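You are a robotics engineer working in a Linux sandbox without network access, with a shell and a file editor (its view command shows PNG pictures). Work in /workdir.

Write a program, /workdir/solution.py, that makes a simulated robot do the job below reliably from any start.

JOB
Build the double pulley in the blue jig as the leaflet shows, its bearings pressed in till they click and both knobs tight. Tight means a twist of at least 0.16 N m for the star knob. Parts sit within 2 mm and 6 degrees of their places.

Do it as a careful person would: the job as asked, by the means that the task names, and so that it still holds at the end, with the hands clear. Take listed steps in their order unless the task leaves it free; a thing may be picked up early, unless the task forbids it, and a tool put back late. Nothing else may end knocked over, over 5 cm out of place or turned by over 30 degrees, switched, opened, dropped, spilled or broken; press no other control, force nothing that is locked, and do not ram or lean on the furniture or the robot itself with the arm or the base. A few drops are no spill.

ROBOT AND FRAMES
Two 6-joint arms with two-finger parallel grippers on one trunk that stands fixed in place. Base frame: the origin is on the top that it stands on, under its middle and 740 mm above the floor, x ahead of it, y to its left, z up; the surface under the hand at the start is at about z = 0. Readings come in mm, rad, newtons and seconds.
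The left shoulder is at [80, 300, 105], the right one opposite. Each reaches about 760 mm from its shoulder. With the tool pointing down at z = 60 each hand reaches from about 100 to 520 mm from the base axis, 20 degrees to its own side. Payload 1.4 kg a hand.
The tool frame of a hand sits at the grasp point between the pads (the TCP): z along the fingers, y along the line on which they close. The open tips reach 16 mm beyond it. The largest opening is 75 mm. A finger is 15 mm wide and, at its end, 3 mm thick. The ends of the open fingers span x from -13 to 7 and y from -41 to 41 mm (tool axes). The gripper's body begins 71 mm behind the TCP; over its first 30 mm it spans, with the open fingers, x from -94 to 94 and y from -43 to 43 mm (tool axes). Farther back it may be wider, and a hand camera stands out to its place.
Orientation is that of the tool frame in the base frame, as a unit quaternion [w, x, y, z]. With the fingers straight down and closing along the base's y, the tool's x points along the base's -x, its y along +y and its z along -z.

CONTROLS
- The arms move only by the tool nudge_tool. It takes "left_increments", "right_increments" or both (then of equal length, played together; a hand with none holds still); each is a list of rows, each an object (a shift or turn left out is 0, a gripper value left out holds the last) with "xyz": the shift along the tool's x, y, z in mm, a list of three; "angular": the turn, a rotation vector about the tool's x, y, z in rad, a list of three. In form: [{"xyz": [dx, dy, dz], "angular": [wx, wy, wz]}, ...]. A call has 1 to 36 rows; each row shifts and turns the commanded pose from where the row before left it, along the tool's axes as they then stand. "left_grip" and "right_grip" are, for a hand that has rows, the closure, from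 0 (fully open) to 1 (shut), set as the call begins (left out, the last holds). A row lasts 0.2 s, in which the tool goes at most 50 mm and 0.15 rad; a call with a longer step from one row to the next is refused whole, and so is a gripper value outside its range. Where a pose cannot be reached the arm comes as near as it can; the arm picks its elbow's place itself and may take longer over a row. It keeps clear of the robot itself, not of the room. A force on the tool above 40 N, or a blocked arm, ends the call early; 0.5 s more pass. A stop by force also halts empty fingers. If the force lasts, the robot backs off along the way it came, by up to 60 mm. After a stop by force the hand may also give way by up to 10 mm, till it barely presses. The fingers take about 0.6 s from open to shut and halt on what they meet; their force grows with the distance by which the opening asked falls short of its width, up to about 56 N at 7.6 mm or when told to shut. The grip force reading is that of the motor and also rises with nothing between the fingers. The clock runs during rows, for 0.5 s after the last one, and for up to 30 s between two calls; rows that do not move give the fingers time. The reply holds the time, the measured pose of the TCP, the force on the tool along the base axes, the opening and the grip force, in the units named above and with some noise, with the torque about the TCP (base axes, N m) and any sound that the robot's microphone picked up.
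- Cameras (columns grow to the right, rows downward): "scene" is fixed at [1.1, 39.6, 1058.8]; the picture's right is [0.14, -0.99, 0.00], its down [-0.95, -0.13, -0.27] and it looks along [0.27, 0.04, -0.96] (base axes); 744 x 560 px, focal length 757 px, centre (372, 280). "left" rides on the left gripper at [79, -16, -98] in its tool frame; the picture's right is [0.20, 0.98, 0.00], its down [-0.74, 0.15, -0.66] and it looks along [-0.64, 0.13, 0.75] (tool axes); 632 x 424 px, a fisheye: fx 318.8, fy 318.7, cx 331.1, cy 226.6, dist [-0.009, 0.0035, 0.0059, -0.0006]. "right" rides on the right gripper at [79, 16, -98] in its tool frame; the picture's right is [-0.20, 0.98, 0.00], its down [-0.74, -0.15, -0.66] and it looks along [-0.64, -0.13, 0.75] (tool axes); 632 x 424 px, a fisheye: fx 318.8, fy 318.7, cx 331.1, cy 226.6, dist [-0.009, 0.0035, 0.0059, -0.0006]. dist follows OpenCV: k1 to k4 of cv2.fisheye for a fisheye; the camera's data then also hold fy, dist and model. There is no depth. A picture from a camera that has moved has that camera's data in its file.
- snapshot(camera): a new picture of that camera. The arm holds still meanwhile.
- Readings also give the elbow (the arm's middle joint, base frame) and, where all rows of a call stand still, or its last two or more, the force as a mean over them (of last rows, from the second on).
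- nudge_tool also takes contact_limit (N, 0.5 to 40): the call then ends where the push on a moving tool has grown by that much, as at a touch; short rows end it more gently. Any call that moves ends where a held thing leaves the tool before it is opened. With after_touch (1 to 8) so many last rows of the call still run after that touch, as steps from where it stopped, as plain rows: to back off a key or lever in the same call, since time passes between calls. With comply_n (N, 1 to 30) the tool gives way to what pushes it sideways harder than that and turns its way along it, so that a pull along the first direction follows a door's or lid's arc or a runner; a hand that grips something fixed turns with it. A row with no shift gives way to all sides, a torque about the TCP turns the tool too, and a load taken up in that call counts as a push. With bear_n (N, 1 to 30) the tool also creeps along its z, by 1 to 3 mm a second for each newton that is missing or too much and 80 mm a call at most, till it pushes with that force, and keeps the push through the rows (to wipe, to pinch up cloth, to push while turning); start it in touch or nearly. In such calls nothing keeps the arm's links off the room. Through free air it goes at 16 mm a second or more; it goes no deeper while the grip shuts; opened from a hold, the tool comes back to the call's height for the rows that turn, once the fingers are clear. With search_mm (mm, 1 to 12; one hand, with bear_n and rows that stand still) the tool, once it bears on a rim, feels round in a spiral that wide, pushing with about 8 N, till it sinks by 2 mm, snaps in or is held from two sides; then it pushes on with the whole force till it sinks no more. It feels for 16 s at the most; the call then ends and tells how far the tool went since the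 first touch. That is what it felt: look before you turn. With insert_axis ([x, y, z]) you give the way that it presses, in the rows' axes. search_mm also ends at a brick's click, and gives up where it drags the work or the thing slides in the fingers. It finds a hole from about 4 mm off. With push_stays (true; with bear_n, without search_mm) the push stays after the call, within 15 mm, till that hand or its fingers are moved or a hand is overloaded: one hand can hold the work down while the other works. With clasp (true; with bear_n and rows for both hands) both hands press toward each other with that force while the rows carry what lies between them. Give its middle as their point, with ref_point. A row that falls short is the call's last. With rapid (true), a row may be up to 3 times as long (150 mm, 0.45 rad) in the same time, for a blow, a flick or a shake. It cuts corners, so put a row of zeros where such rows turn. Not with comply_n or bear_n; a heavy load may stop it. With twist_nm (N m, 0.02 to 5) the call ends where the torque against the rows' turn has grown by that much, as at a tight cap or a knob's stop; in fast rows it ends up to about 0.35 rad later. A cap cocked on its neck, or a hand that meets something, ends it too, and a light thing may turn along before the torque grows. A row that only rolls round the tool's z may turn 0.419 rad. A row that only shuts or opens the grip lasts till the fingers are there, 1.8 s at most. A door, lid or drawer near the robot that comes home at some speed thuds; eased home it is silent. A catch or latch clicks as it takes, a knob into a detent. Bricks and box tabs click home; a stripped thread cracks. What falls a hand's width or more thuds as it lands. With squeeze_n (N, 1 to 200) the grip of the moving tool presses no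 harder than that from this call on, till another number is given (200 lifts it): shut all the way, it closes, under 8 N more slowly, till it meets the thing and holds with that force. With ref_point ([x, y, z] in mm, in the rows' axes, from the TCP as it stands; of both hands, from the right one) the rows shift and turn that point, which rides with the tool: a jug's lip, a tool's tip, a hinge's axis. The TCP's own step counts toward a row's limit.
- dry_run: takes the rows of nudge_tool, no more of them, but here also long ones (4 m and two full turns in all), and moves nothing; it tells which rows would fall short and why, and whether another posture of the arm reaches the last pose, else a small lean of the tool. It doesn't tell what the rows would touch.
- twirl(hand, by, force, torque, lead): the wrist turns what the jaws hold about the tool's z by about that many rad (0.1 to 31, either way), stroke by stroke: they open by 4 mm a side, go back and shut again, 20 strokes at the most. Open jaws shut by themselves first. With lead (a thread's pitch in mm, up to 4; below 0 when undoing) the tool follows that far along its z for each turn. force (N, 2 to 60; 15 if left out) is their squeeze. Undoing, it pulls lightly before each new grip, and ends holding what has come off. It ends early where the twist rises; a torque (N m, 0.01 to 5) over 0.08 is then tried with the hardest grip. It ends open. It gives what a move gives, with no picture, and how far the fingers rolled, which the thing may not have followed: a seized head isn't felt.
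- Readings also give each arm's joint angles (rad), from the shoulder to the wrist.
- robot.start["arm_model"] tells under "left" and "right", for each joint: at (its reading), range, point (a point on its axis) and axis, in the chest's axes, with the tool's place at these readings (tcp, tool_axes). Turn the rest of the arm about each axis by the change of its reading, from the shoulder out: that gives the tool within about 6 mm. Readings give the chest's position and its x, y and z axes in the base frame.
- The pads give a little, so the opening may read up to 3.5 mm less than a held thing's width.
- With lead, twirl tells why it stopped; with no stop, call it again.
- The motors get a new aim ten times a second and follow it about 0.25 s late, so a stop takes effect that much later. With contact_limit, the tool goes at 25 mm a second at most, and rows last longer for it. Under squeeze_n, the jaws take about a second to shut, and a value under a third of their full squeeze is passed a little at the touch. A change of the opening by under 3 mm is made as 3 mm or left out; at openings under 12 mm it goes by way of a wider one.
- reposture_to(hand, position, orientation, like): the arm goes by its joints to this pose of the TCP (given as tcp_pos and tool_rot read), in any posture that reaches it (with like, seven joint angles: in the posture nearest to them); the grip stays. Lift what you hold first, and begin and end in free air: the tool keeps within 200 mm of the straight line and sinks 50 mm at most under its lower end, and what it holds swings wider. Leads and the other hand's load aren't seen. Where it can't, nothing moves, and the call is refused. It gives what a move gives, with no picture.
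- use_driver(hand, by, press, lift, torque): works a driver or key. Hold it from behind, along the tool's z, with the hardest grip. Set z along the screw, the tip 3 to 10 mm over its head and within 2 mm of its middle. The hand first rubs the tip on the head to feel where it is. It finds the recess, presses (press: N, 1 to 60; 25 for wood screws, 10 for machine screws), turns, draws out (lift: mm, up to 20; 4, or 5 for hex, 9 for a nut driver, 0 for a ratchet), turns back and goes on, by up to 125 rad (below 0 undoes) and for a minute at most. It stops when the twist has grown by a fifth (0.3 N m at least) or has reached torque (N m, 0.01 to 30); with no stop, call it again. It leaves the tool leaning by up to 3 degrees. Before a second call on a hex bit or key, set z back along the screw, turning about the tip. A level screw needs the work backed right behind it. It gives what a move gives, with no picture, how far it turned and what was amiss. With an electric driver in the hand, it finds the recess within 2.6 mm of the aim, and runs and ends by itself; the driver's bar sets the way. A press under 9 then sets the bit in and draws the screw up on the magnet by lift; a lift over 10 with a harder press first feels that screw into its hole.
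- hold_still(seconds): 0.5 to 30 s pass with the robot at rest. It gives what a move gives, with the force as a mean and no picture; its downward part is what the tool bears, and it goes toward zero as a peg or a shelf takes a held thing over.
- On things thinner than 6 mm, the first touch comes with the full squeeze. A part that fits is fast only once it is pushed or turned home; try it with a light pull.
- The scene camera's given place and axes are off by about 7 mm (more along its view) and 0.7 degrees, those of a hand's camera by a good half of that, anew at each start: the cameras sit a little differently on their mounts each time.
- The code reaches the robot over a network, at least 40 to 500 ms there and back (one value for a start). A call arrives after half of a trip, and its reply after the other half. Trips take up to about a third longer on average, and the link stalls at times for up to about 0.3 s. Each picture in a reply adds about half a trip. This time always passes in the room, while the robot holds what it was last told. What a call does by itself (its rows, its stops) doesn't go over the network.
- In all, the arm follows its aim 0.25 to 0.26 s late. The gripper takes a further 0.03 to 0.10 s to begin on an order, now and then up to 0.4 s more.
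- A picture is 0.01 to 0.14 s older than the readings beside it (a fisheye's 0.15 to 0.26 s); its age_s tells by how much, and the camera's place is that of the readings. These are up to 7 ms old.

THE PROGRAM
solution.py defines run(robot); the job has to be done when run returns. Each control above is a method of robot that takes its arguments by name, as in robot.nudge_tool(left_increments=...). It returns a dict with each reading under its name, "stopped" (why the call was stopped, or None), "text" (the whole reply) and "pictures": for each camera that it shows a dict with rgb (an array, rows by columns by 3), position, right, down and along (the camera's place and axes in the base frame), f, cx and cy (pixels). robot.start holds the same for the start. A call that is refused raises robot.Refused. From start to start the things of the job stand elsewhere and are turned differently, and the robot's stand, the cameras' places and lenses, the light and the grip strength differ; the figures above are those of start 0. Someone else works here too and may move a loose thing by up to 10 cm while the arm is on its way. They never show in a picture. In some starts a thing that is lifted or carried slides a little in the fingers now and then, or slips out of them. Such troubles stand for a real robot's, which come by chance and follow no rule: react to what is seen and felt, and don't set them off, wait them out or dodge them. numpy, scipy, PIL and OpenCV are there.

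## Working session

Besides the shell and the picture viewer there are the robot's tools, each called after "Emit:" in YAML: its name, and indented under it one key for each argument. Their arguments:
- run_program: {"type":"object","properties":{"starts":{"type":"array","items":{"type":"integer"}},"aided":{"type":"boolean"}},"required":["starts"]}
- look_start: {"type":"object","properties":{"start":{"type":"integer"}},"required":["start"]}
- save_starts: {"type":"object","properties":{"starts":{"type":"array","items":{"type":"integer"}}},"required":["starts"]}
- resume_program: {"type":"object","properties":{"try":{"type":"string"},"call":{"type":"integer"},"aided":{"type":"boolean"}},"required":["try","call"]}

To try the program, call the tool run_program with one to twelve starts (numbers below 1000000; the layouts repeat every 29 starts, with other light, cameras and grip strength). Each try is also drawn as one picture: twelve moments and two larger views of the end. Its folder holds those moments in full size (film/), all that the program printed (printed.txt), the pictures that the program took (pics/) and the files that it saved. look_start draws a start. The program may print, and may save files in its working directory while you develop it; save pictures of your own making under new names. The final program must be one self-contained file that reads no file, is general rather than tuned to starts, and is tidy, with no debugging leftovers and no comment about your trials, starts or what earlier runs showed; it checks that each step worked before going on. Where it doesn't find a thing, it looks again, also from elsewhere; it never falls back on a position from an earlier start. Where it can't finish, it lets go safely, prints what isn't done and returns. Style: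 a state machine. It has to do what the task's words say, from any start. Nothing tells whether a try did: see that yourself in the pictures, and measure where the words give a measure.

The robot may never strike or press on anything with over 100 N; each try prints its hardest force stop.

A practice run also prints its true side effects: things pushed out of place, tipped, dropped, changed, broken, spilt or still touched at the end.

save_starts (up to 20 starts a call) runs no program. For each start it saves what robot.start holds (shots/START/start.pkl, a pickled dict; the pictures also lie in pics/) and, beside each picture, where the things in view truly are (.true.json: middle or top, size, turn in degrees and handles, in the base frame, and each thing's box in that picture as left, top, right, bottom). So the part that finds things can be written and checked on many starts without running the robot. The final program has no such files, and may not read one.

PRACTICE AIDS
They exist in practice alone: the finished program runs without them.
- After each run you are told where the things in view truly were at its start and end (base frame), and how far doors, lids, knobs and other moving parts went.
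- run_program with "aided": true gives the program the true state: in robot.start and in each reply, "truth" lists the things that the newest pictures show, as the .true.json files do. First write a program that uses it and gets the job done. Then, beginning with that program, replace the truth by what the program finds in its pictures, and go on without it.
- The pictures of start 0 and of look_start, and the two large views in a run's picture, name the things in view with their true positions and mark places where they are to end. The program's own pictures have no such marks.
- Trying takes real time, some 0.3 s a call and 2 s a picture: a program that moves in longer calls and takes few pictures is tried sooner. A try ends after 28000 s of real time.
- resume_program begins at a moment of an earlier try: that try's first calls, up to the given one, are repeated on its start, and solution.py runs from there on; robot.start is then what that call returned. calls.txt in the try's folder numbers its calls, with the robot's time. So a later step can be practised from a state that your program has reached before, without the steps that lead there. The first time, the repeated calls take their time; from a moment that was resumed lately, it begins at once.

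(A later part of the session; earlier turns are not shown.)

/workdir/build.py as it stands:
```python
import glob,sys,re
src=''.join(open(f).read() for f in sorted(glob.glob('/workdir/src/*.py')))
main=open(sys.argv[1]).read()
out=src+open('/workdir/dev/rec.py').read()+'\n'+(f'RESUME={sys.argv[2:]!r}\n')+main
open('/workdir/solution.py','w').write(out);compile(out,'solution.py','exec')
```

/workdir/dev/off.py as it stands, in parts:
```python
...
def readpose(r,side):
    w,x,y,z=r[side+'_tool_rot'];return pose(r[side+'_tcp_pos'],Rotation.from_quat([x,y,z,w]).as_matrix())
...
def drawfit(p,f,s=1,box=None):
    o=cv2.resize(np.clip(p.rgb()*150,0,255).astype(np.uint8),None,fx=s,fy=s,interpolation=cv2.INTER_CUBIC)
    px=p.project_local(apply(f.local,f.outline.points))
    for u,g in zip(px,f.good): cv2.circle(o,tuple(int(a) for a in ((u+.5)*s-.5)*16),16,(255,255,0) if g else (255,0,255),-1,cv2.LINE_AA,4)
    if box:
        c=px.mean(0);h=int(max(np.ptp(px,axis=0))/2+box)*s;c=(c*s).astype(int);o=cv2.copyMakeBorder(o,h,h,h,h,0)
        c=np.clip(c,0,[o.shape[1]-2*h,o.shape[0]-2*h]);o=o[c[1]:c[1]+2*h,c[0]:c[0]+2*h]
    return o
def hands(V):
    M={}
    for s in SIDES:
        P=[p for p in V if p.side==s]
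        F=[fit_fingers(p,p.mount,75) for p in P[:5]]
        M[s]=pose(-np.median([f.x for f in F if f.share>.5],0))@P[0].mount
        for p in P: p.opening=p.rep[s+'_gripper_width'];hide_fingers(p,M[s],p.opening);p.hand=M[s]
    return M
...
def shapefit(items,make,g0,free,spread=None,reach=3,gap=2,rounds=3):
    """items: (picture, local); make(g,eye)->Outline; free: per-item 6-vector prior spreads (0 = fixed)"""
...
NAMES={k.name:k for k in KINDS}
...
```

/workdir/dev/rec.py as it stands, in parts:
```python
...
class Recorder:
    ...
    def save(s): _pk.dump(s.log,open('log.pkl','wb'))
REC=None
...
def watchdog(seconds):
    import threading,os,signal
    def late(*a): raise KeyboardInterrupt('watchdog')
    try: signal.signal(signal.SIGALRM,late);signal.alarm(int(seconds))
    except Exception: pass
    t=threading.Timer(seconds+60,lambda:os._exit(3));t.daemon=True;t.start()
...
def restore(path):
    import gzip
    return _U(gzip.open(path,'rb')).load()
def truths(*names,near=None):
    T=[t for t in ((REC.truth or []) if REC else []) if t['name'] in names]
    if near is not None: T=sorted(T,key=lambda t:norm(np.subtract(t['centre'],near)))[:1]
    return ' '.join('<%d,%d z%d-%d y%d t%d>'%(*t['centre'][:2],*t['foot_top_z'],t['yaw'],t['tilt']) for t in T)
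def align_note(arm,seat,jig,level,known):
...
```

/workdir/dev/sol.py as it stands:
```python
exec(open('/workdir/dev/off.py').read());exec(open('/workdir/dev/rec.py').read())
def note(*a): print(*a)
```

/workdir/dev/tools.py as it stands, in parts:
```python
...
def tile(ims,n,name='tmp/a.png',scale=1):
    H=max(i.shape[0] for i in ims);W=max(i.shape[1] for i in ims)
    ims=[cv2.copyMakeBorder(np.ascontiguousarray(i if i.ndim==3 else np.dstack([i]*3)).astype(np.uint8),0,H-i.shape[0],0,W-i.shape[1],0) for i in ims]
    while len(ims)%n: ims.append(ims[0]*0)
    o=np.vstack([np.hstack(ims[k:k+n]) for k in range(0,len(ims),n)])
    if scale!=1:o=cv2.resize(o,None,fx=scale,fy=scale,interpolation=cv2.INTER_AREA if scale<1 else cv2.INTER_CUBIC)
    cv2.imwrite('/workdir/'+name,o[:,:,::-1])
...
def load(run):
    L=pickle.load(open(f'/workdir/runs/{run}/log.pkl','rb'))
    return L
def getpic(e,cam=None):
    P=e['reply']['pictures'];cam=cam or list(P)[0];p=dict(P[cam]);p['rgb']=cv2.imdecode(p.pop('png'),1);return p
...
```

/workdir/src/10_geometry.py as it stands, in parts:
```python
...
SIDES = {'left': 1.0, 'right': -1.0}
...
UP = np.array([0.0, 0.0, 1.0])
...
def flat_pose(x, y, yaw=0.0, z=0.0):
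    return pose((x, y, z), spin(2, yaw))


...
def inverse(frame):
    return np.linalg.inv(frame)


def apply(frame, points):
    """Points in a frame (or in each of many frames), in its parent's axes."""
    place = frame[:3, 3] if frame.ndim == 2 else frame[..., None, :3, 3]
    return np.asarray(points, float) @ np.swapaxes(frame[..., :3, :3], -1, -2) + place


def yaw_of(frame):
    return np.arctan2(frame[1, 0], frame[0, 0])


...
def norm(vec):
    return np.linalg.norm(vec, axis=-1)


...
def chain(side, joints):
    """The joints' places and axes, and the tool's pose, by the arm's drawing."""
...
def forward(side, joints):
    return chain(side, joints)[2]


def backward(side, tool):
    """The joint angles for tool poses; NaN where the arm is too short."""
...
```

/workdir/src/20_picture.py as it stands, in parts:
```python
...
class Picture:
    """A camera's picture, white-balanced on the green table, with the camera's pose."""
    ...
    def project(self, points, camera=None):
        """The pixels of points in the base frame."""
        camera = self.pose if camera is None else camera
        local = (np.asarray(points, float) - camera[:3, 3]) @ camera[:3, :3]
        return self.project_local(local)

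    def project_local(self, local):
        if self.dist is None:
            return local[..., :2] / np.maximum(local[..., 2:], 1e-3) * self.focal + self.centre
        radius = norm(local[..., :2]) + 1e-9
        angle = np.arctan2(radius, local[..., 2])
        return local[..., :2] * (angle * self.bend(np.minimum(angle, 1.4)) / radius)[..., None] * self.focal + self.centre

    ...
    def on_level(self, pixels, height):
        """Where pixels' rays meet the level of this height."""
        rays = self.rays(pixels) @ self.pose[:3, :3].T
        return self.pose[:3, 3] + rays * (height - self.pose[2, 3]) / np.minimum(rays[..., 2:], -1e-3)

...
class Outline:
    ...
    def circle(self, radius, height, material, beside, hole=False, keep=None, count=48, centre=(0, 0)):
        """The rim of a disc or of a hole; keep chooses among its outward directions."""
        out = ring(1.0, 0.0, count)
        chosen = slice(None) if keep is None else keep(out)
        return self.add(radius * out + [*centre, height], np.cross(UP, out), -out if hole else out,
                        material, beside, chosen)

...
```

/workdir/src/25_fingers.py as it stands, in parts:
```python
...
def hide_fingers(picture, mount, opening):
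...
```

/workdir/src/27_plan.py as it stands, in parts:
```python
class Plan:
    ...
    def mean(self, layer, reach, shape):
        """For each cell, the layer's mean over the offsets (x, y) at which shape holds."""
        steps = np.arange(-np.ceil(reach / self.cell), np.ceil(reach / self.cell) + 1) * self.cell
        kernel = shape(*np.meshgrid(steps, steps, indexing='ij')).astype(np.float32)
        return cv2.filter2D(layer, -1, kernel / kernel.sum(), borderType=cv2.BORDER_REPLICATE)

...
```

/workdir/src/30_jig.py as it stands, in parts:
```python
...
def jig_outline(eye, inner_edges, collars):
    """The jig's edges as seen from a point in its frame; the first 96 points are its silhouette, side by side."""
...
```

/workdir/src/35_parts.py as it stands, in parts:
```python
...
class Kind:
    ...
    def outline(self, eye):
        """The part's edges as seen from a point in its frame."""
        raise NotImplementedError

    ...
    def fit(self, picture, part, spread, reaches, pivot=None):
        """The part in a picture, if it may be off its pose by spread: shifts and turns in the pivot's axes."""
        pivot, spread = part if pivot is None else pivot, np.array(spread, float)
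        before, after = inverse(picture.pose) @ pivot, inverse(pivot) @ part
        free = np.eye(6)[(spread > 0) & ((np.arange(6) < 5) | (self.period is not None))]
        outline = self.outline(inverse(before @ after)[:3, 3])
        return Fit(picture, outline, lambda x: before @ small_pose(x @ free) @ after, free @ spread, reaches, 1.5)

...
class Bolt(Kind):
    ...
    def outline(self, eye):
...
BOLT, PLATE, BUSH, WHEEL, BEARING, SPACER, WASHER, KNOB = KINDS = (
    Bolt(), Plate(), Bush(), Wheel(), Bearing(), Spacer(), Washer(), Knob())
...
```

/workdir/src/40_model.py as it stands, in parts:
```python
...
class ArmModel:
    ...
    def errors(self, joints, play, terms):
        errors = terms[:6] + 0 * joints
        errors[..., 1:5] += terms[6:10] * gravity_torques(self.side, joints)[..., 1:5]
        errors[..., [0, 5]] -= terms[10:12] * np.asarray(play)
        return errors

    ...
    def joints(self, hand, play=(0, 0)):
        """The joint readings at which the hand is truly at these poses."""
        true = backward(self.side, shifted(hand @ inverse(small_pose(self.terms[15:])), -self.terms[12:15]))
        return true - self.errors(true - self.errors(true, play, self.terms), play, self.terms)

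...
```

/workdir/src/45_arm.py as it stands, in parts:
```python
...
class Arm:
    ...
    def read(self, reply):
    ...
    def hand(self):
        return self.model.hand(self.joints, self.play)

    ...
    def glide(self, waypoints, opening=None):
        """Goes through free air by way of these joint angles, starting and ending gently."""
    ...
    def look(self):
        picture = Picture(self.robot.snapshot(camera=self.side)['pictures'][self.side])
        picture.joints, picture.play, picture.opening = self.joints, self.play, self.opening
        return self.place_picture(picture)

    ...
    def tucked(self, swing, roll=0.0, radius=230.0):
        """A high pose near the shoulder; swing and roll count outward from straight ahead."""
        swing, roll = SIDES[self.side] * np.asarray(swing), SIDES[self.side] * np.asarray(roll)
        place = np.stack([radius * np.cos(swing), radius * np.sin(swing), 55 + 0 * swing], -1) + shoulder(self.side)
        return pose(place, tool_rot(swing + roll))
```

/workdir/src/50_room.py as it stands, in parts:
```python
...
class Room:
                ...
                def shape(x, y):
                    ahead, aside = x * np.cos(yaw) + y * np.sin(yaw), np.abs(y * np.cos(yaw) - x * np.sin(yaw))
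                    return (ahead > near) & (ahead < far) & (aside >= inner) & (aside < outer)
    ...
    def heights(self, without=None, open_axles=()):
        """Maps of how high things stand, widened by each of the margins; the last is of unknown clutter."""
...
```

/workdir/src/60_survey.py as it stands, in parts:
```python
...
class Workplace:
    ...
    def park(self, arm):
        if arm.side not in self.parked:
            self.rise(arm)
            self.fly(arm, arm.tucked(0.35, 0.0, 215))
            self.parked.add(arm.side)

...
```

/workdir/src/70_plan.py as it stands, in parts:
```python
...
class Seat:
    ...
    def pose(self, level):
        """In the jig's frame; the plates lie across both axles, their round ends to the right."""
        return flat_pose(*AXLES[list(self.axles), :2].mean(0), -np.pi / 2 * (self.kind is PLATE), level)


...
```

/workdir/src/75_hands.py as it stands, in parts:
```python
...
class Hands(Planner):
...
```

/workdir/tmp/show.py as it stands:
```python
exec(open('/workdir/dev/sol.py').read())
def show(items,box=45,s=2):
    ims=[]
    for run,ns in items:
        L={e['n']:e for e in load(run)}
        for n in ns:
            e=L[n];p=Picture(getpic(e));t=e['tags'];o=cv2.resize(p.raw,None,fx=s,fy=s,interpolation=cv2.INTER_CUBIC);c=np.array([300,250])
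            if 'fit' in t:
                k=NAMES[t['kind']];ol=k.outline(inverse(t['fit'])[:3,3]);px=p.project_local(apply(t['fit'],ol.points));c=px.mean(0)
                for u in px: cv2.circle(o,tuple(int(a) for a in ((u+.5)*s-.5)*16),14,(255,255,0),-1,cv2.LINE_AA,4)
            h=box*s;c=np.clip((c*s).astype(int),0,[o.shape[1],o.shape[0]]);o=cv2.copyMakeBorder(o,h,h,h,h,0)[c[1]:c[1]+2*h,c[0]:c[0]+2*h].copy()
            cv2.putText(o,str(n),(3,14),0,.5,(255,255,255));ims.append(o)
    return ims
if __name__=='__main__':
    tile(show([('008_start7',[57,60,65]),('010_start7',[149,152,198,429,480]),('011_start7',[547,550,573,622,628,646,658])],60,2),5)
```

```bash
cd /workdir && cat > tmp/t.py <<'E'
exec(open('/workdir/dev/sol.py').read())
out=[]
for s,jy in ((42,25),(43,25),(45,125),(46,125),(47,25),(50,75)):
    for e in load(f'017_start{s}'):
        if e['name']=='snapshot':
            d=e['reply']['pictures'][e['kw']['camera']]
            v=np.array([230,600+jy,380])-d['position'];v/=norm(v)
            out.append((v@d['along'],s,e,jy))
out.sort(key=lambda o:-o[0]);ims=[]
for c,s,e,jy in out[:12:2]:
    p=Picture(getpic(e));u=p.project([230,600+jy,380]);im=p.raw.copy();cv2.circle(im,tuple(int(a) for a in u),6,(255,0,0),2);ims.append(im);print(c,s,e['n'],u)
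tile(ims,3,scale=.7)
E
python3 tmp/t.py
```

```text
0.8369716326521626 46 29 [342.2 410.4]
0.8068257475015093 46 31 [374.92 422.7 ]
0.7950070563984784 50 29 [318.37 433.34]
0.7859396844814225 50 31 [420.46 418.68]
0.78223439703931 45 33 [452.06 402.83]
0.746331638085788 43 31 [440.36 430.59]
```

View /workdir/tmp/a.png

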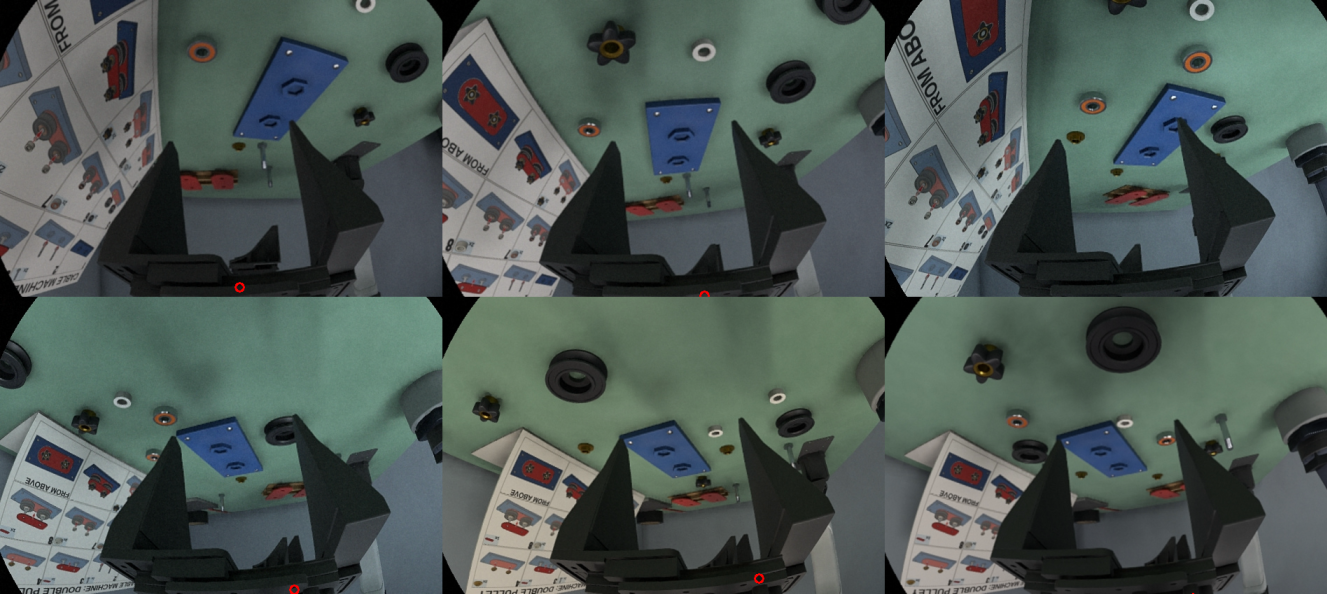

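```bash
cd /workdir && cat > tmp/m5.py <<'E'
def run(robot):
    global REC
    watchdog(400);robot=REC=Recorder(robot,0)
    try:
        w=Hands(robot)
        for arm in w.arms:
            w.park(arm)
        for arm,swings in zip(w.arms,((0.55,0.0,-0.6),(-0.5,0.6))):
            for sw in swings:
                s=SIDES[arm.side]*sw
                arm.glide([[s,-0.75,0.35,-0.65,0,0]])
                arm.look()
            arm.glide([arm.model.joints(arm.tucked(.3))])
    except BaseException: print(_tb.format_exc()[-300:])
    robot.save()
E
python3 build.py tmp/m5.py; python3 -c "
exec(open('/workdir/dev/sol.py').read())
print(forward('left',[0,-.75,.35,-.65,0,0]))"
```

```text
[[ -0.5    0.     0.87 288.89]
 [  0.     1.     0.   300.  ]
 [ -0.87   0.    -0.5  291.1 ]
 [  0.     0.     0.     1.  ]]
```

Emit:
run_program:
  starts: [49]

```text
start 49: the program ran to its end; ended at 24 s after 14 calls; force stops 0; side effects: none; picture: runs/018_start49/film.png
truly, at the start (base frame, mm): side plate middle [308.0, 320.0, 18.0], turned -94.0 degrees; side plate middle [397.0, 314.0, 18.0], turned -94.0 degrees; axle bolt middle [429.0, -90.0, 26.0], turned -114.0 degrees; flanged bush middle [450.0, 6.0, 5.0], turned 74.0 degrees; pulley wheel middle [217.0, -366.0, 8.0], turned 71.0 degrees; spacer middle [220.0, -116.0, 4.0], turned 97.0 degrees; washer middle [368.0, -293.0, 17.0], turned -62.0 degrees; axle bolt middle [210.0, 136.0, 26.0], turned -18.0 degrees; flanged bush middle [215.0, 476.0, 5.0], turned -41.0 degrees; pulley wheel middle [432.0, 109.0, 8.0], turned 8.0 degrees; spacer middle [284.0, -266.0, 4.0], turned 131.0 degrees; washer middle [414.0, -269.0, 17.0], turned -62.0 degrees; ball bearing middle [250.0, -21.0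, 5.0], turned -174.0 degrees; star knob middle [202.0, 48.0, 11.0], turned -69.0 degrees; ball bearing middle [172.0, -263.0, 5.0], turned 108.0 degrees; star knob middle [361.0, -188.0, 11.0], turned 133.0 degrees
truly, at the end (base frame, mm): side plate middle [308.0, 320.0, 18.0], turned -94.0 degrees; side plate middle [397.0, 314.0, 18.0], turned -94.0 degrees; axle bolt middle [429.0, -90.0, 26.0], turned -114.0 degrees; flanged bush middle [450.0, 6.0, 5.0], turned 74.0 degrees; pulley wheel middle [217.0, -366.0, 8.0], turned 71.0 degrees; spacer middle [220.0, -116.0, 4.0], turned 97.0 degrees; washer middle [368.0, -293.0, 17.0], turned -62.0 degrees; flanged bush middle [215.0, 476.0, 5.0], turned -41.0 degrees; pulley wheel middle [432.0, 109.0, 8.0], turned 8.0 degrees; spacer middle [284.0, -266.0, 4.0], turned 131.0 degrees; washer middle [414.0, -269.0, 17.0], turned -62.0 degrees; ball bearing middle [250.0, -21.0, 5.0], turned -174.0 degrees; star knob middle [202.0, 48.0, 11.0], turned -69.0 degrees; ball bearing middle [172.0, -263.0, 5.0], turned 108.0 degrees; star knob middle [361.0, -188.0, 11.0], turned 133.0 degrees; plate rest middle [353.0, 317.0, 8.0], turned -94.0 degrees
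```

```bash
cd /workdir && cat > tmp/t.py <<'E'
exec(open('/workdir/dev/sol.py').read())
tile([getpic(e)['rgb'] for e in load('018_start49') if e['name']=='snapshot'],3,scale=.75)
E
python3 tmp/t.py
```

```text
(no output)
```

View /workdir/tmp/a.png

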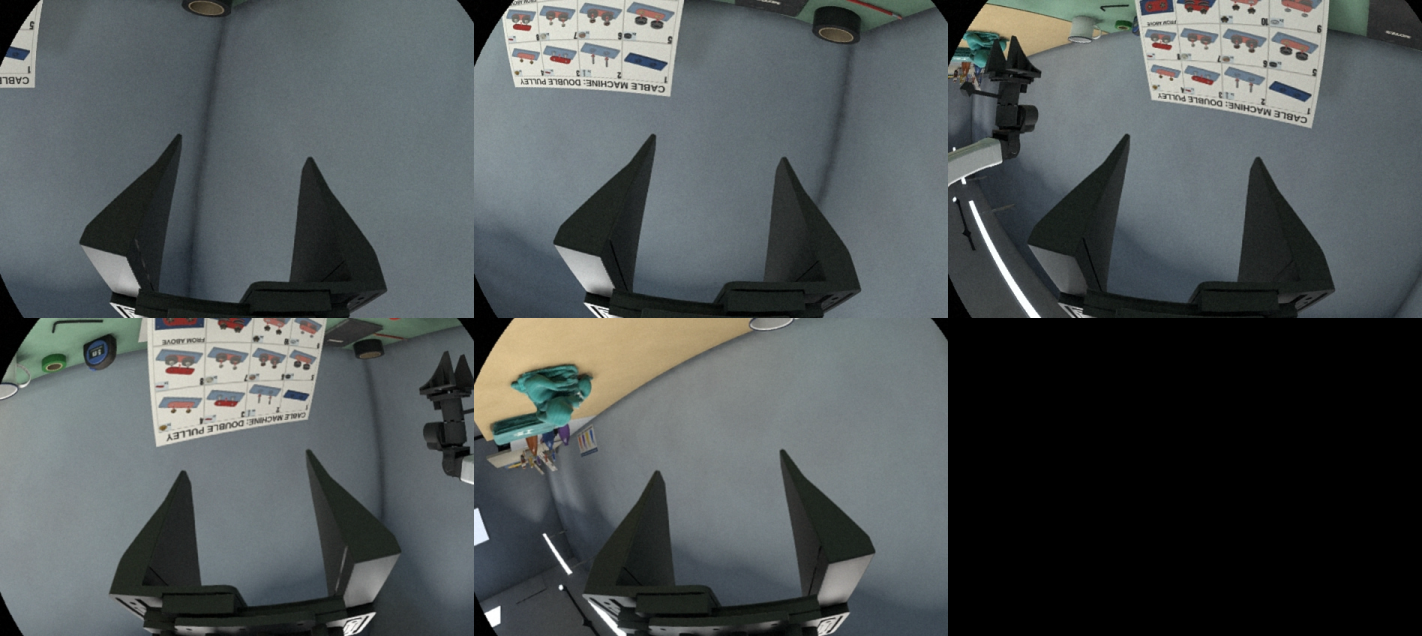

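```bash
cd /workdir && cat > tmp/t.py <<'E'
exec(open('/workdir/dev/sol.py').read())
ims=[]
for s,ck,n in ((50,96,98),(45,39,None),(42,39,None)):
    f=sorted(glob.glob(f'/workdir/runs/017_start{s}/ck_*.pkl'),key=lambda f:int(f.split('_')[-1][:-4]))
    job=restore(f[-1]);r=job.room;arm=job.hands.arms[0]
    if n:
        L={e['n']:e for e in load(f'017_start{s}')};p=Picture(getpic(L[n]));p.pose=L[n]['tags']['cam'];print('jig',r.jig[:2,3],np.degrees(yaw_of(r.jig)))
        print('edge',apply(inverse(r.jig),p.on_level([[100,316],[300,303],[560,258]],0)))
        j=backward('left',readpose(L[99]['reply'],'left'));jt=j+arm.model.errors(j,(0,0),arm.model.terms);print('true wrist',apply(inverse(r.jig),chain('left',jt)[0][2:]+arm.model.terms[12:15]))
    im=np.dstack([r.white/(r.seen+.01),r.bare/(r.seen+.01),(r.seen>.5)*.4])*255;h=r.heights();im[h[0]>0]=im[h[0]>0]*.5+[120,0,0];im[h[-1]>0]=im[h[-1]>0]*.7+[60,60,0]
    ims.append(im[::-1,::-1].clip(0,255))
tile(ims,3)
E
python3 tmp/t.py
```

```text
jig [317.95  70.74] -2.894827532227406
edge [[ 249.2   614.69    0.  ]
 [ -27.57  612.96    0.  ]
 [-306.26  614.34   -0.  ]]
true wrist [[-198.45  337.5   343.36]
 [ -57.16  546.32  335.81]
 [ -65.45  534.06  263.31]
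 [ -65.45  534.06  263.31]]
```

View /workdir/tmp/a.png

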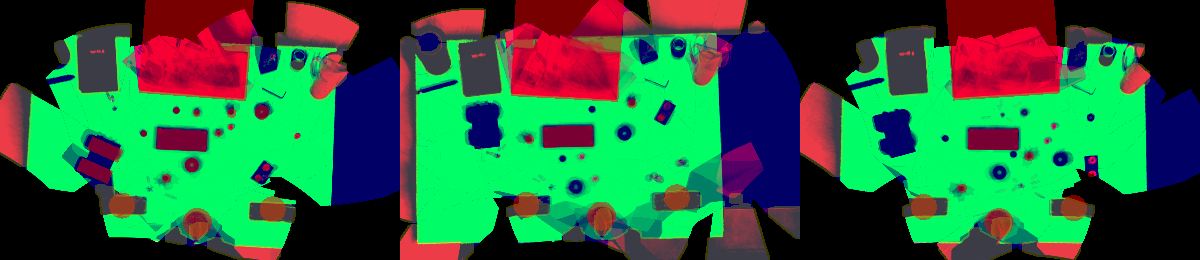

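```bash
cd /workdir && cat >> tmp/show.py <<'E'
def whole(run,n,s=1):
    e={e['n']:e for e in load(run)}[n];p=Picture(getpic(e));t=e['tags'];o=cv2.resize(p.raw,None,fx=s,fy=s,interpolation=cv2.INTER_CUBIC)
    def dots(px,c):
        for u in px: cv2.circle(o,tuple(int(a) for a in ((u+.5)*s-.5)*16),14,c,-1,cv2.LINE_AA,4)
    if 'jig' in t: dots(p.project_local(apply(t['jig'],jig_outline(inverse(t['jig'])[:3,3],True,False).points)),(255,0,255))
    if 'fit' in t: dots(p.project_local(apply(t['fit'],NAMES[t['kind']].outline(inverse(t['fit'])[:3,3]).points)),(255,255,0))
    cv2.putText(o,f'{run} {n}',(3,14),0,.5,(255,255,255));return o
E
sed -i 's/^if __name__.*/if False:/' tmp/show.py
grep -h -E "DO wash|ALIGN wash|in hand" runs/017_start4[2567]/notes.txt | grep -A3 "DO wash" | cut -c1-130 | sed 's/  */ /g' | head -40
cat > tmp/t.py <<'E'
exec(open('/workdir/tmp/show.py').read())
tile([whole('017_start45',332,2)],1)
E
python3 tmp/t.py; grep learnt runs/017_start45/notes.txt
```

```text
[409 596s 899] DO washer on the right right 0.0 False [ 181.91 -368.36] pitch 0.0
[415 611s 913] DO washer on the right right 0.0 False [ 233.43 -364.88] pitch 0.0
[427 630s 933] in hand 0.71 [-0.05 0.27 -0.35] [-0. 0.69] [-0.06 0.27 16.11] 25.5 <247,-363 z17-19 y-87 t0>
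[431 637s 948] in hand 0.73 [ 0.07 -0.12 -0.24] [0.03 0.42] [-0.12 0.14 16.35] 25.5 <326,-15 z68-71 y-94 t1>
[434 640s 954] ALIGN washer -0.6 -0.52 0.04 0.02
[443 650s 1007] DO washer on the left right 0.2 False [ 181.52 -366.73] pitch 0.2
[453 665s 1022] in hand 0.89 [-2.38 0.48 -0.41] [0.13 1.03] [ 2.7 0.48 14.54] 25.5 <194,-367 z16-19 y-87 t0>
[457 673s 1038] in hand 0.91 [ 0.21 0.06 -0.17] [-0.04 1.02] [ 2.56 0.54 14.75] 25.5 <329,66 z63-67 y-88 t1>
[460 677s 1049] ALIGN washer -2.76 -1.15 -0.64 0.23
--
[473 625s 912] DO washer on the right right 0.16 False [ 452. -275.46] pitch 0.0
[487 644s 932] in hand 0.67 [ 0.65 -0.15 -0.07] [-0.1 0.19] [-0.34 -0.15 13.51] 26.1 <436,-278 z16-19 y-121 t0>
[491 651s 944] in hand 0.52 [ 0.16 0.08 -0.02] [-0.02 0.24] [-0.5 -0.07 13.53] 26.1 <326,83 z65-68 y-120 t1>
[495 654s 949] ALIGN washer -1.84 -1.43 -1.72 0.01
--
[523 680s 1111] DO washer on the left right 0.85 False [ 406.84 -246.83] pitch 0.4
[536 695s 1126] in hand 1.0 [ 2.79 -0.18 -0.03] [-0.03 0.56] [ 1.12 -0.19 16.26] 25.7 <392,-250 z16-19 y-121 t0>
[540 702s 1141] in hand 0.87 [ 0.04 -0.02 -0.03] [-0.01 0.46] [ 1.11 -0.21 16.3 ] 25.7 <328,163 z64-67 y-78 t1>
[542 704s 1144] ALIGN washer 0.01 0.57 0.48 0.42
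--
[420 533s 779] DO washer on the right right 0.0 False [ 372.48 -195.83] pitch 0.0
[433 550s 797] in hand 0.24 [0.71 0.1 0.03] [ 0.02 -0.16] [-0.43 0.1 14.91] 26.0 <356,-194 z17-20 y-99 t0>
[437 556s 807] in hand 0.46 [0.43 0.21 0.66] [0. 0.83] [-0.13 0.2 14.28] 26.0 <328,83 z67-70 y-152 t0>
[439 558s 810] ALIGN washer -1.8 -0.34 -0.24 0.01
[449 568s 863] DO washer on the left right 0.83 False [ 425.85 -205.38] pitch 0.4
[461 582s 878] in hand 0.93 [ 3.68 0.35 -0.07] [-0.5 0.46] [ 0.19 0.33 17.73] 25.5 <409,-202 z16-20 y-89 t2>
[465 588s 891] in hand 0.84 [ 0. -0.13 -0.12] [-0.12 0.39] [ 0.24 0.2 17.84] 25.5 <327,165 z66-69 y-52 t2>
[466 589s 892] ALIGN washer -1.67 -0.47 1.01 0.41
--
[411 636s 859] DO washer on the right right 0.0 False [ 433.08 -251.81] pitch 0.0
[424 658s 880] in hand 0.59 [-0.05 0.1 -0.26] [0. 0.47] [ 0.3 0.1 14.95] 26.3 <395,-254 z16-19 y-110 t0>
[428 665s 892] in hand 0.65 [ 0.3 0.01 -0.76] [0.01 0.91] [ 0.02 0.11 15.72] 26.3 <328,-17 z65-68 y-112 t1>
[430 667s 895] ALIGN washer -1.74 -0.37 -0.19 0.02
[440 679s 972] DO washer on the left right 0.13 False [ 383.55 -237.98] pitch 0.0
[452 696s 988] in hand 0.41 [-0.62 0.31 -0.09] [-0.08 0.04] [ 1.71 0.31 15.03] 26.3 <347,-235 z16-19 y-110 t0>
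[456 703s 1002] in hand 0.35 [0.39 0.14 0.15] [0.01 1.38] [ 1.35 0.45 14.88] 26.3 <329,62 z67-70 y-166 t1>
[457 705s 1004] ALIGN washer -1.46 -1.74 -1.08 0.03
[20 31s 35] learnt left 1186 [0.38 0.41 0.32 0.42 0.46 0.73 0.3  0.44 0.37] [ 1.15  0.65 -1.01  0.56  0.09 -1.21  0.03 -0.01  0.72  1.68  0.08 -0.  ] [-1.28 -7.18 -0.17 -0.06  0.27 -0.3 ]
[39 62s 67] learnt right 589 [0.3  0.48 0.68 0.41 0.59 0.55 0.61 0.63] [ 2.03  0.19  0.35  2.38 -0.09 -0.25  0.04  0.01  0.64  2.16  0.15  0.07] [28.51 -8.81  0.77  0.31  0.88 -0.4 ]
```

View /workdir/tmp/a.png

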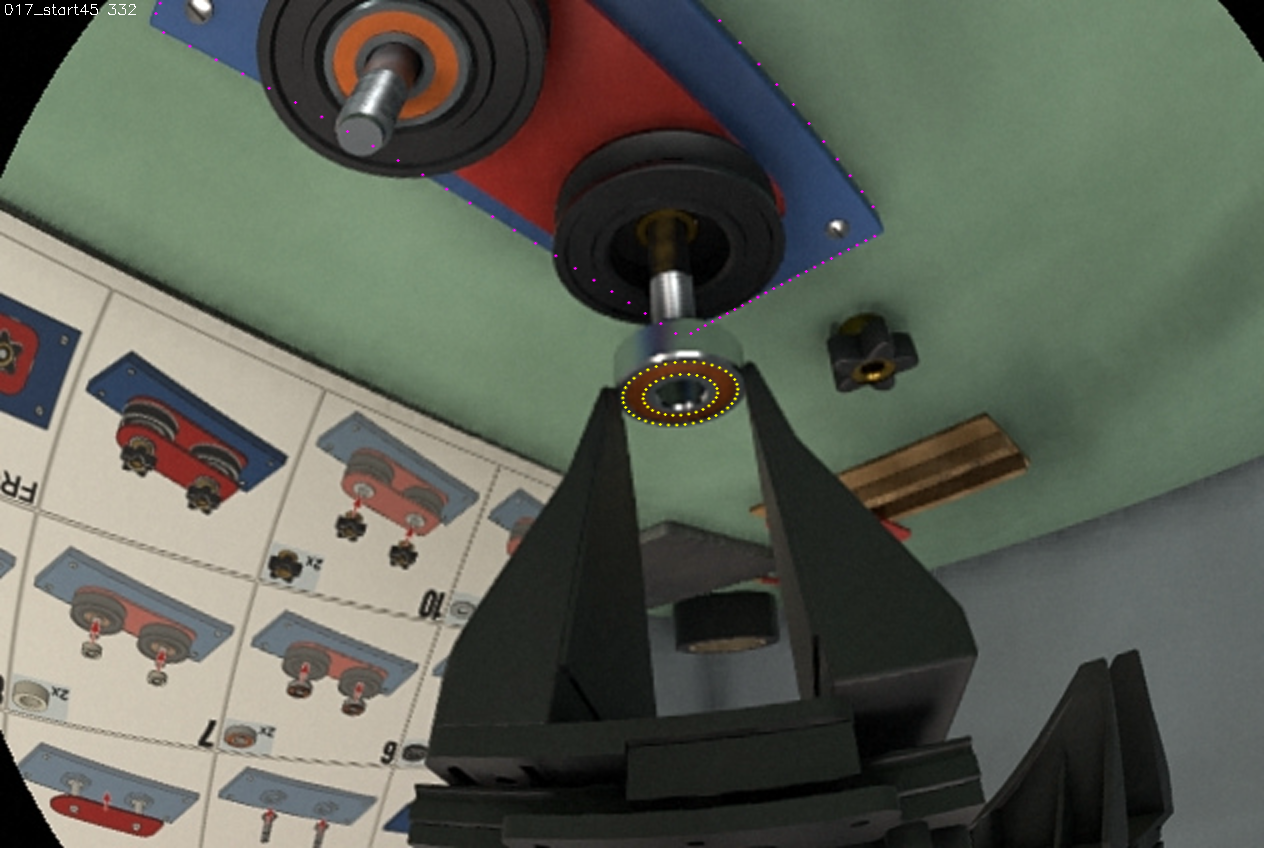

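```bash
cd /workdir && cat > tmp/ih.py <<'E'
exec(open('/workdir/dev/sol.py').read())
def collect(runs):
    out=[]
    for d in sorted(sum([glob.glob(f'/workdir/runs/{r}_start*') for r in runs],[])):
        L=load(d.split('/')[-1]);cks=sorted(glob.glob(d+'/ck_*.pkl'))
        if not cks: continue
        job=restore(cks[-1]);mount={a.side:a.model.mount for a in job.hands.arms}
        B=[t['centre'] for e in L for t in (e['reply'].get('truth') or []) if t['name']=='axle bolt' and t['foot_top_z']==[10,61] and t['tilt']==0]
        if not B: continue
        jy=np.round((np.array(B)[:,1].max()-40-25)/50)*50+25
        for e in L:
            t=e['tags']
            if 'jig' in t and 'fit' in t:
                k=NAMES[t['kind']];p=Picture(getpic(e));side=e['kw']['camera']
                J=flat_pose(328,jy);p.pose=J@inverse(t['jig']);est=p.pose@t['fit']
                T=sorted([x for x in e['reply']['truth'] if x['name']==k.name],key=lambda x:norm(np.subtract(x['centre'],est[:3,3])*[1,1,3]))
                if not T or norm(np.subtract(T[0]['centre'],est[:3,3])[:2])>9: continue
                x=T[0];true=np.r_[x['centre'][:2],(np.mean(x['foot_top_z'])*2+x['centre'][2])/3-k.height/2]
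                held='hand' in t
                if held: hide_fingers(p,mount[side],t['opening'])
                out.append(dict(kind=k.name,p=p,est=est,true=true,hand=p.pose@inverse(mount[side]),held=held,id=(d[-10:],e['n']),tilt=x['tilt']))
    return out
def test(D,k,spread,verbose=False):
    R=[]
    for d in D:
        if d['kind']!=k.name or not d['held']: continue
        part=d['est'];hand=d['hand']
        axes=np.stack([np.cross(hand[:3,1],part[:3,2]),hand[:3,1],part[:3,2]],1)
        pivot=pose(apply(part,k.touch_level*UP),Rotation.from_matrix(axes).as_matrix())
        f=k.fit(d['p'],part,spread,(6,3,2,2),pivot);d['f']=f
        R.append(np.r_[(f.pose[:3,3]-d['true'])@axes,f.share,(d['est'][:3,3]-d['true'])@axes])
        if verbose: print('  ',d['id'],R[-1])
    R=np.array(R);print(k.name,len(R),'new',R.mean(0)[:4],R.std(0)[:3],' old',R.mean(0)[4:],R.std(0)[4:])
if __name__=='__main__':
    D=collect(['016','017']);pickle.dump(D,open('/workdir/tmp/ih.pkl','wb'))
    for k in KINDS[:-1]: test(D,k,(20,.5,20,.005,.02,.02))
E
python3 tmp/ih.py; cat > tmp/t.py <<'E'
__name__='x';exec(open('/workdir/tmp/ih.py').read())
D=pickle.load(open('/workdir/tmp/ih.pkl','rb'))
ims=[]
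for k in (WASHER,WHEEL):
    test(D,k,(20,.5,20,.005,.02,.02))
    ims+=[cv2.resize(drawfit(d['p'],d['f'],3,14),(250,250),interpolation=cv2.INTER_AREA) for d in D if d['kind']==k.name and d['held']][::(1 if k is WASHER else 3)][:(15 if k is WASHER else 5)]
tile(ims,5)
E
python3 tmp/t.py >/dev/null
```

```text
axle bolt 14 new [-0.55 -0.17 -0.18  0.86] [0.4  0.56 0.94]  old [-0.46 -0.16 -0.38] [0.41 0.57 0.92]
side plate 12 new [-0.53  0.66 -0.13  0.98] [0.47 0.36 0.37]  old [-0.53  0.66 -0.13] [0.47 0.36 0.38]
flanged bush 12 new [ 0.91  0.24 -1.71  0.64] [1.23 0.53 2.21]  old [ 0.09  0.1  -0.31] [0.55 0.62 1.1 ]
pulley wheel 12 new [ 0.61  0.02 -2.1   0.91] [0.46 0.8  0.42]  old [ 0.48  0.02 -1.97] [0.48 0.8  0.41]
ball bearing 13 new [ 0.28  0.04 -0.62  0.95] [0.64 0.7  0.55]  old [-0.05  0.02 -0.41] [1.76 0.65 1.24]
spacer 12 new [ 0.11  0.09 -1.46  0.9 ] [0.67 0.58 0.69]  old [-0.77  0.14 -0.31] [0.67 0.55 0.41]
washer 12 new [-0.29  0.32 -0.52  0.68] [0.87 0.72 0.81]  old [-1.1   0.41  0.42] [0.81 0.71 0.71]
```

View /workdir/tmp/a.png

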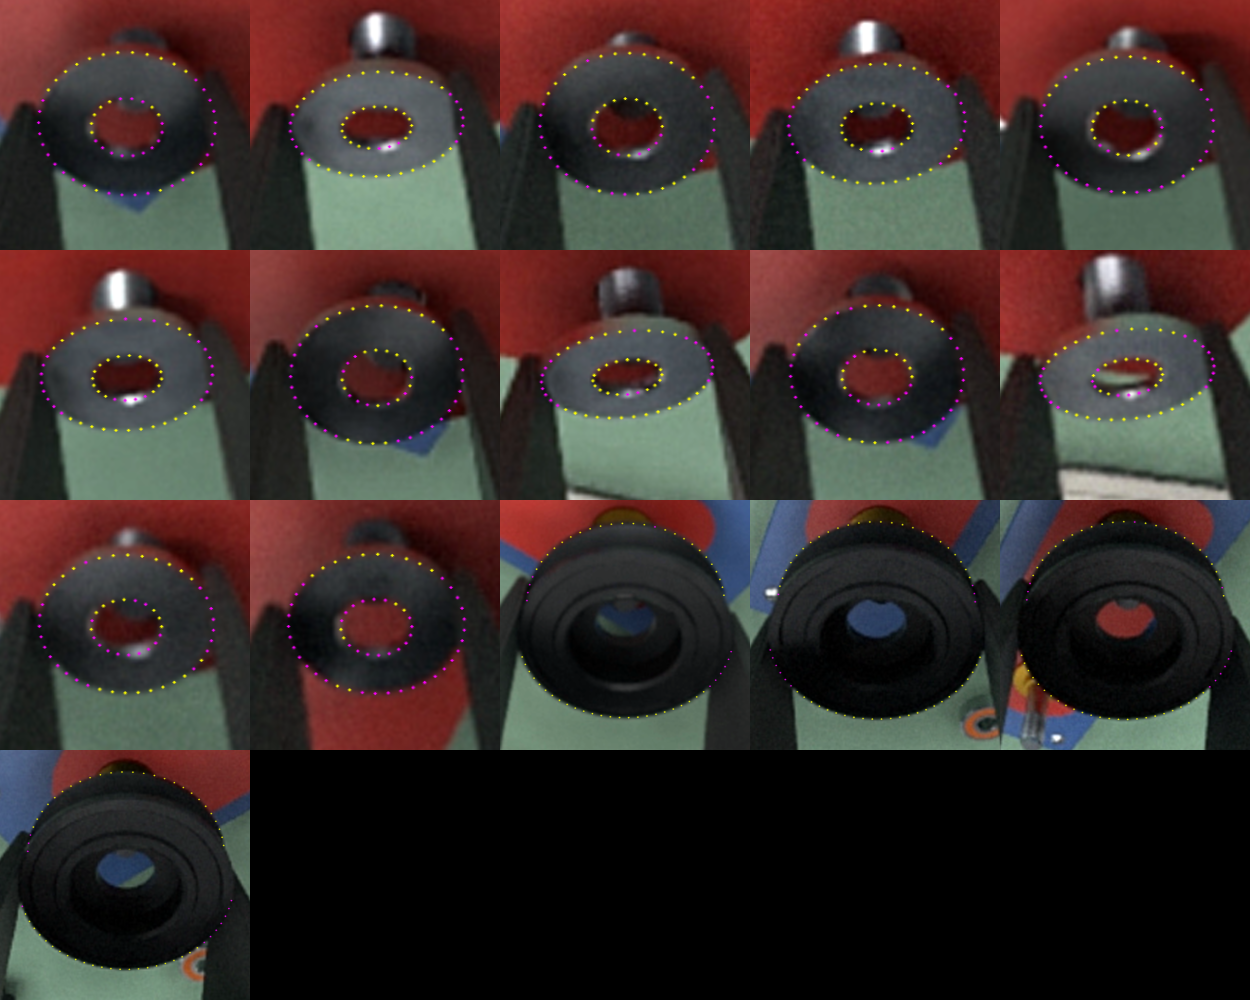

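```bash
cd /workdir && cat > tmp/t.py <<'E'
__name__='x';exec(open('/workdir/tmp/ih.py').read())
D=pickle.load(open('/workdir/tmp/ih.pkl','rb'))
ims=[]
for k in (BUSH,SPACER):
    test(D,k,(20,.5,20,.005,.02,.02))
    ims+=[cv2.resize(drawfit(d['p'],d['f'],4,12),(250,250),interpolation=cv2.INTER_AREA) for d in D if d['kind']==k.name and d['held']][:(10 if k is BUSH else 5)]
tile(ims,5)
for k in (WHEEL,BUSH,BEARING,WASHER):
    g0=k.shape.copy()
    def make(g,eye):
        k.shape=g;return k.outline(eye)
    items=[(d['p'],inverse(d['p'].pose)@pose(d['true'],d['est'][:3,:3])) for d in D if d['kind']==k.name and d['tilt']<2]
    print(k.name,len(items),g0,*shapefit(items,make,g0,[.3,.3,.3,.01,.01,0],reach=4,gap=1.5)[::3])
E
python3 tmp/t.py
```

```text
flanged bush 12 new [ 0.91  0.24 -1.71  0.64] [1.23 0.53 2.21]  old [ 0.09  0.1  -0.31] [0.55 0.62 1.1 ]
spacer 12 new [ 0.11  0.09 -1.46  0.9 ] [0.67 0.58 0.69]  old [-0.77  0.14 -0.31] [0.67 0.55 0.41]
pulley wheel 24 [29. 16. 29.  1.] [29.1  14.19 28.92  0.04] (1397, np.float64(0.14))
flanged bush 24 [13.   2.5  5.4  8.5] [12.91  1.27  5.96  6.91] (1073, np.float64(0.24))
ball bearing 22 [12.35  8.  ] [12.27  7.95] (1430, np.float64(0.14))
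washer 23 [13.4  5.4] [13.42  5.52] (1080, np.float64(0.14))
```

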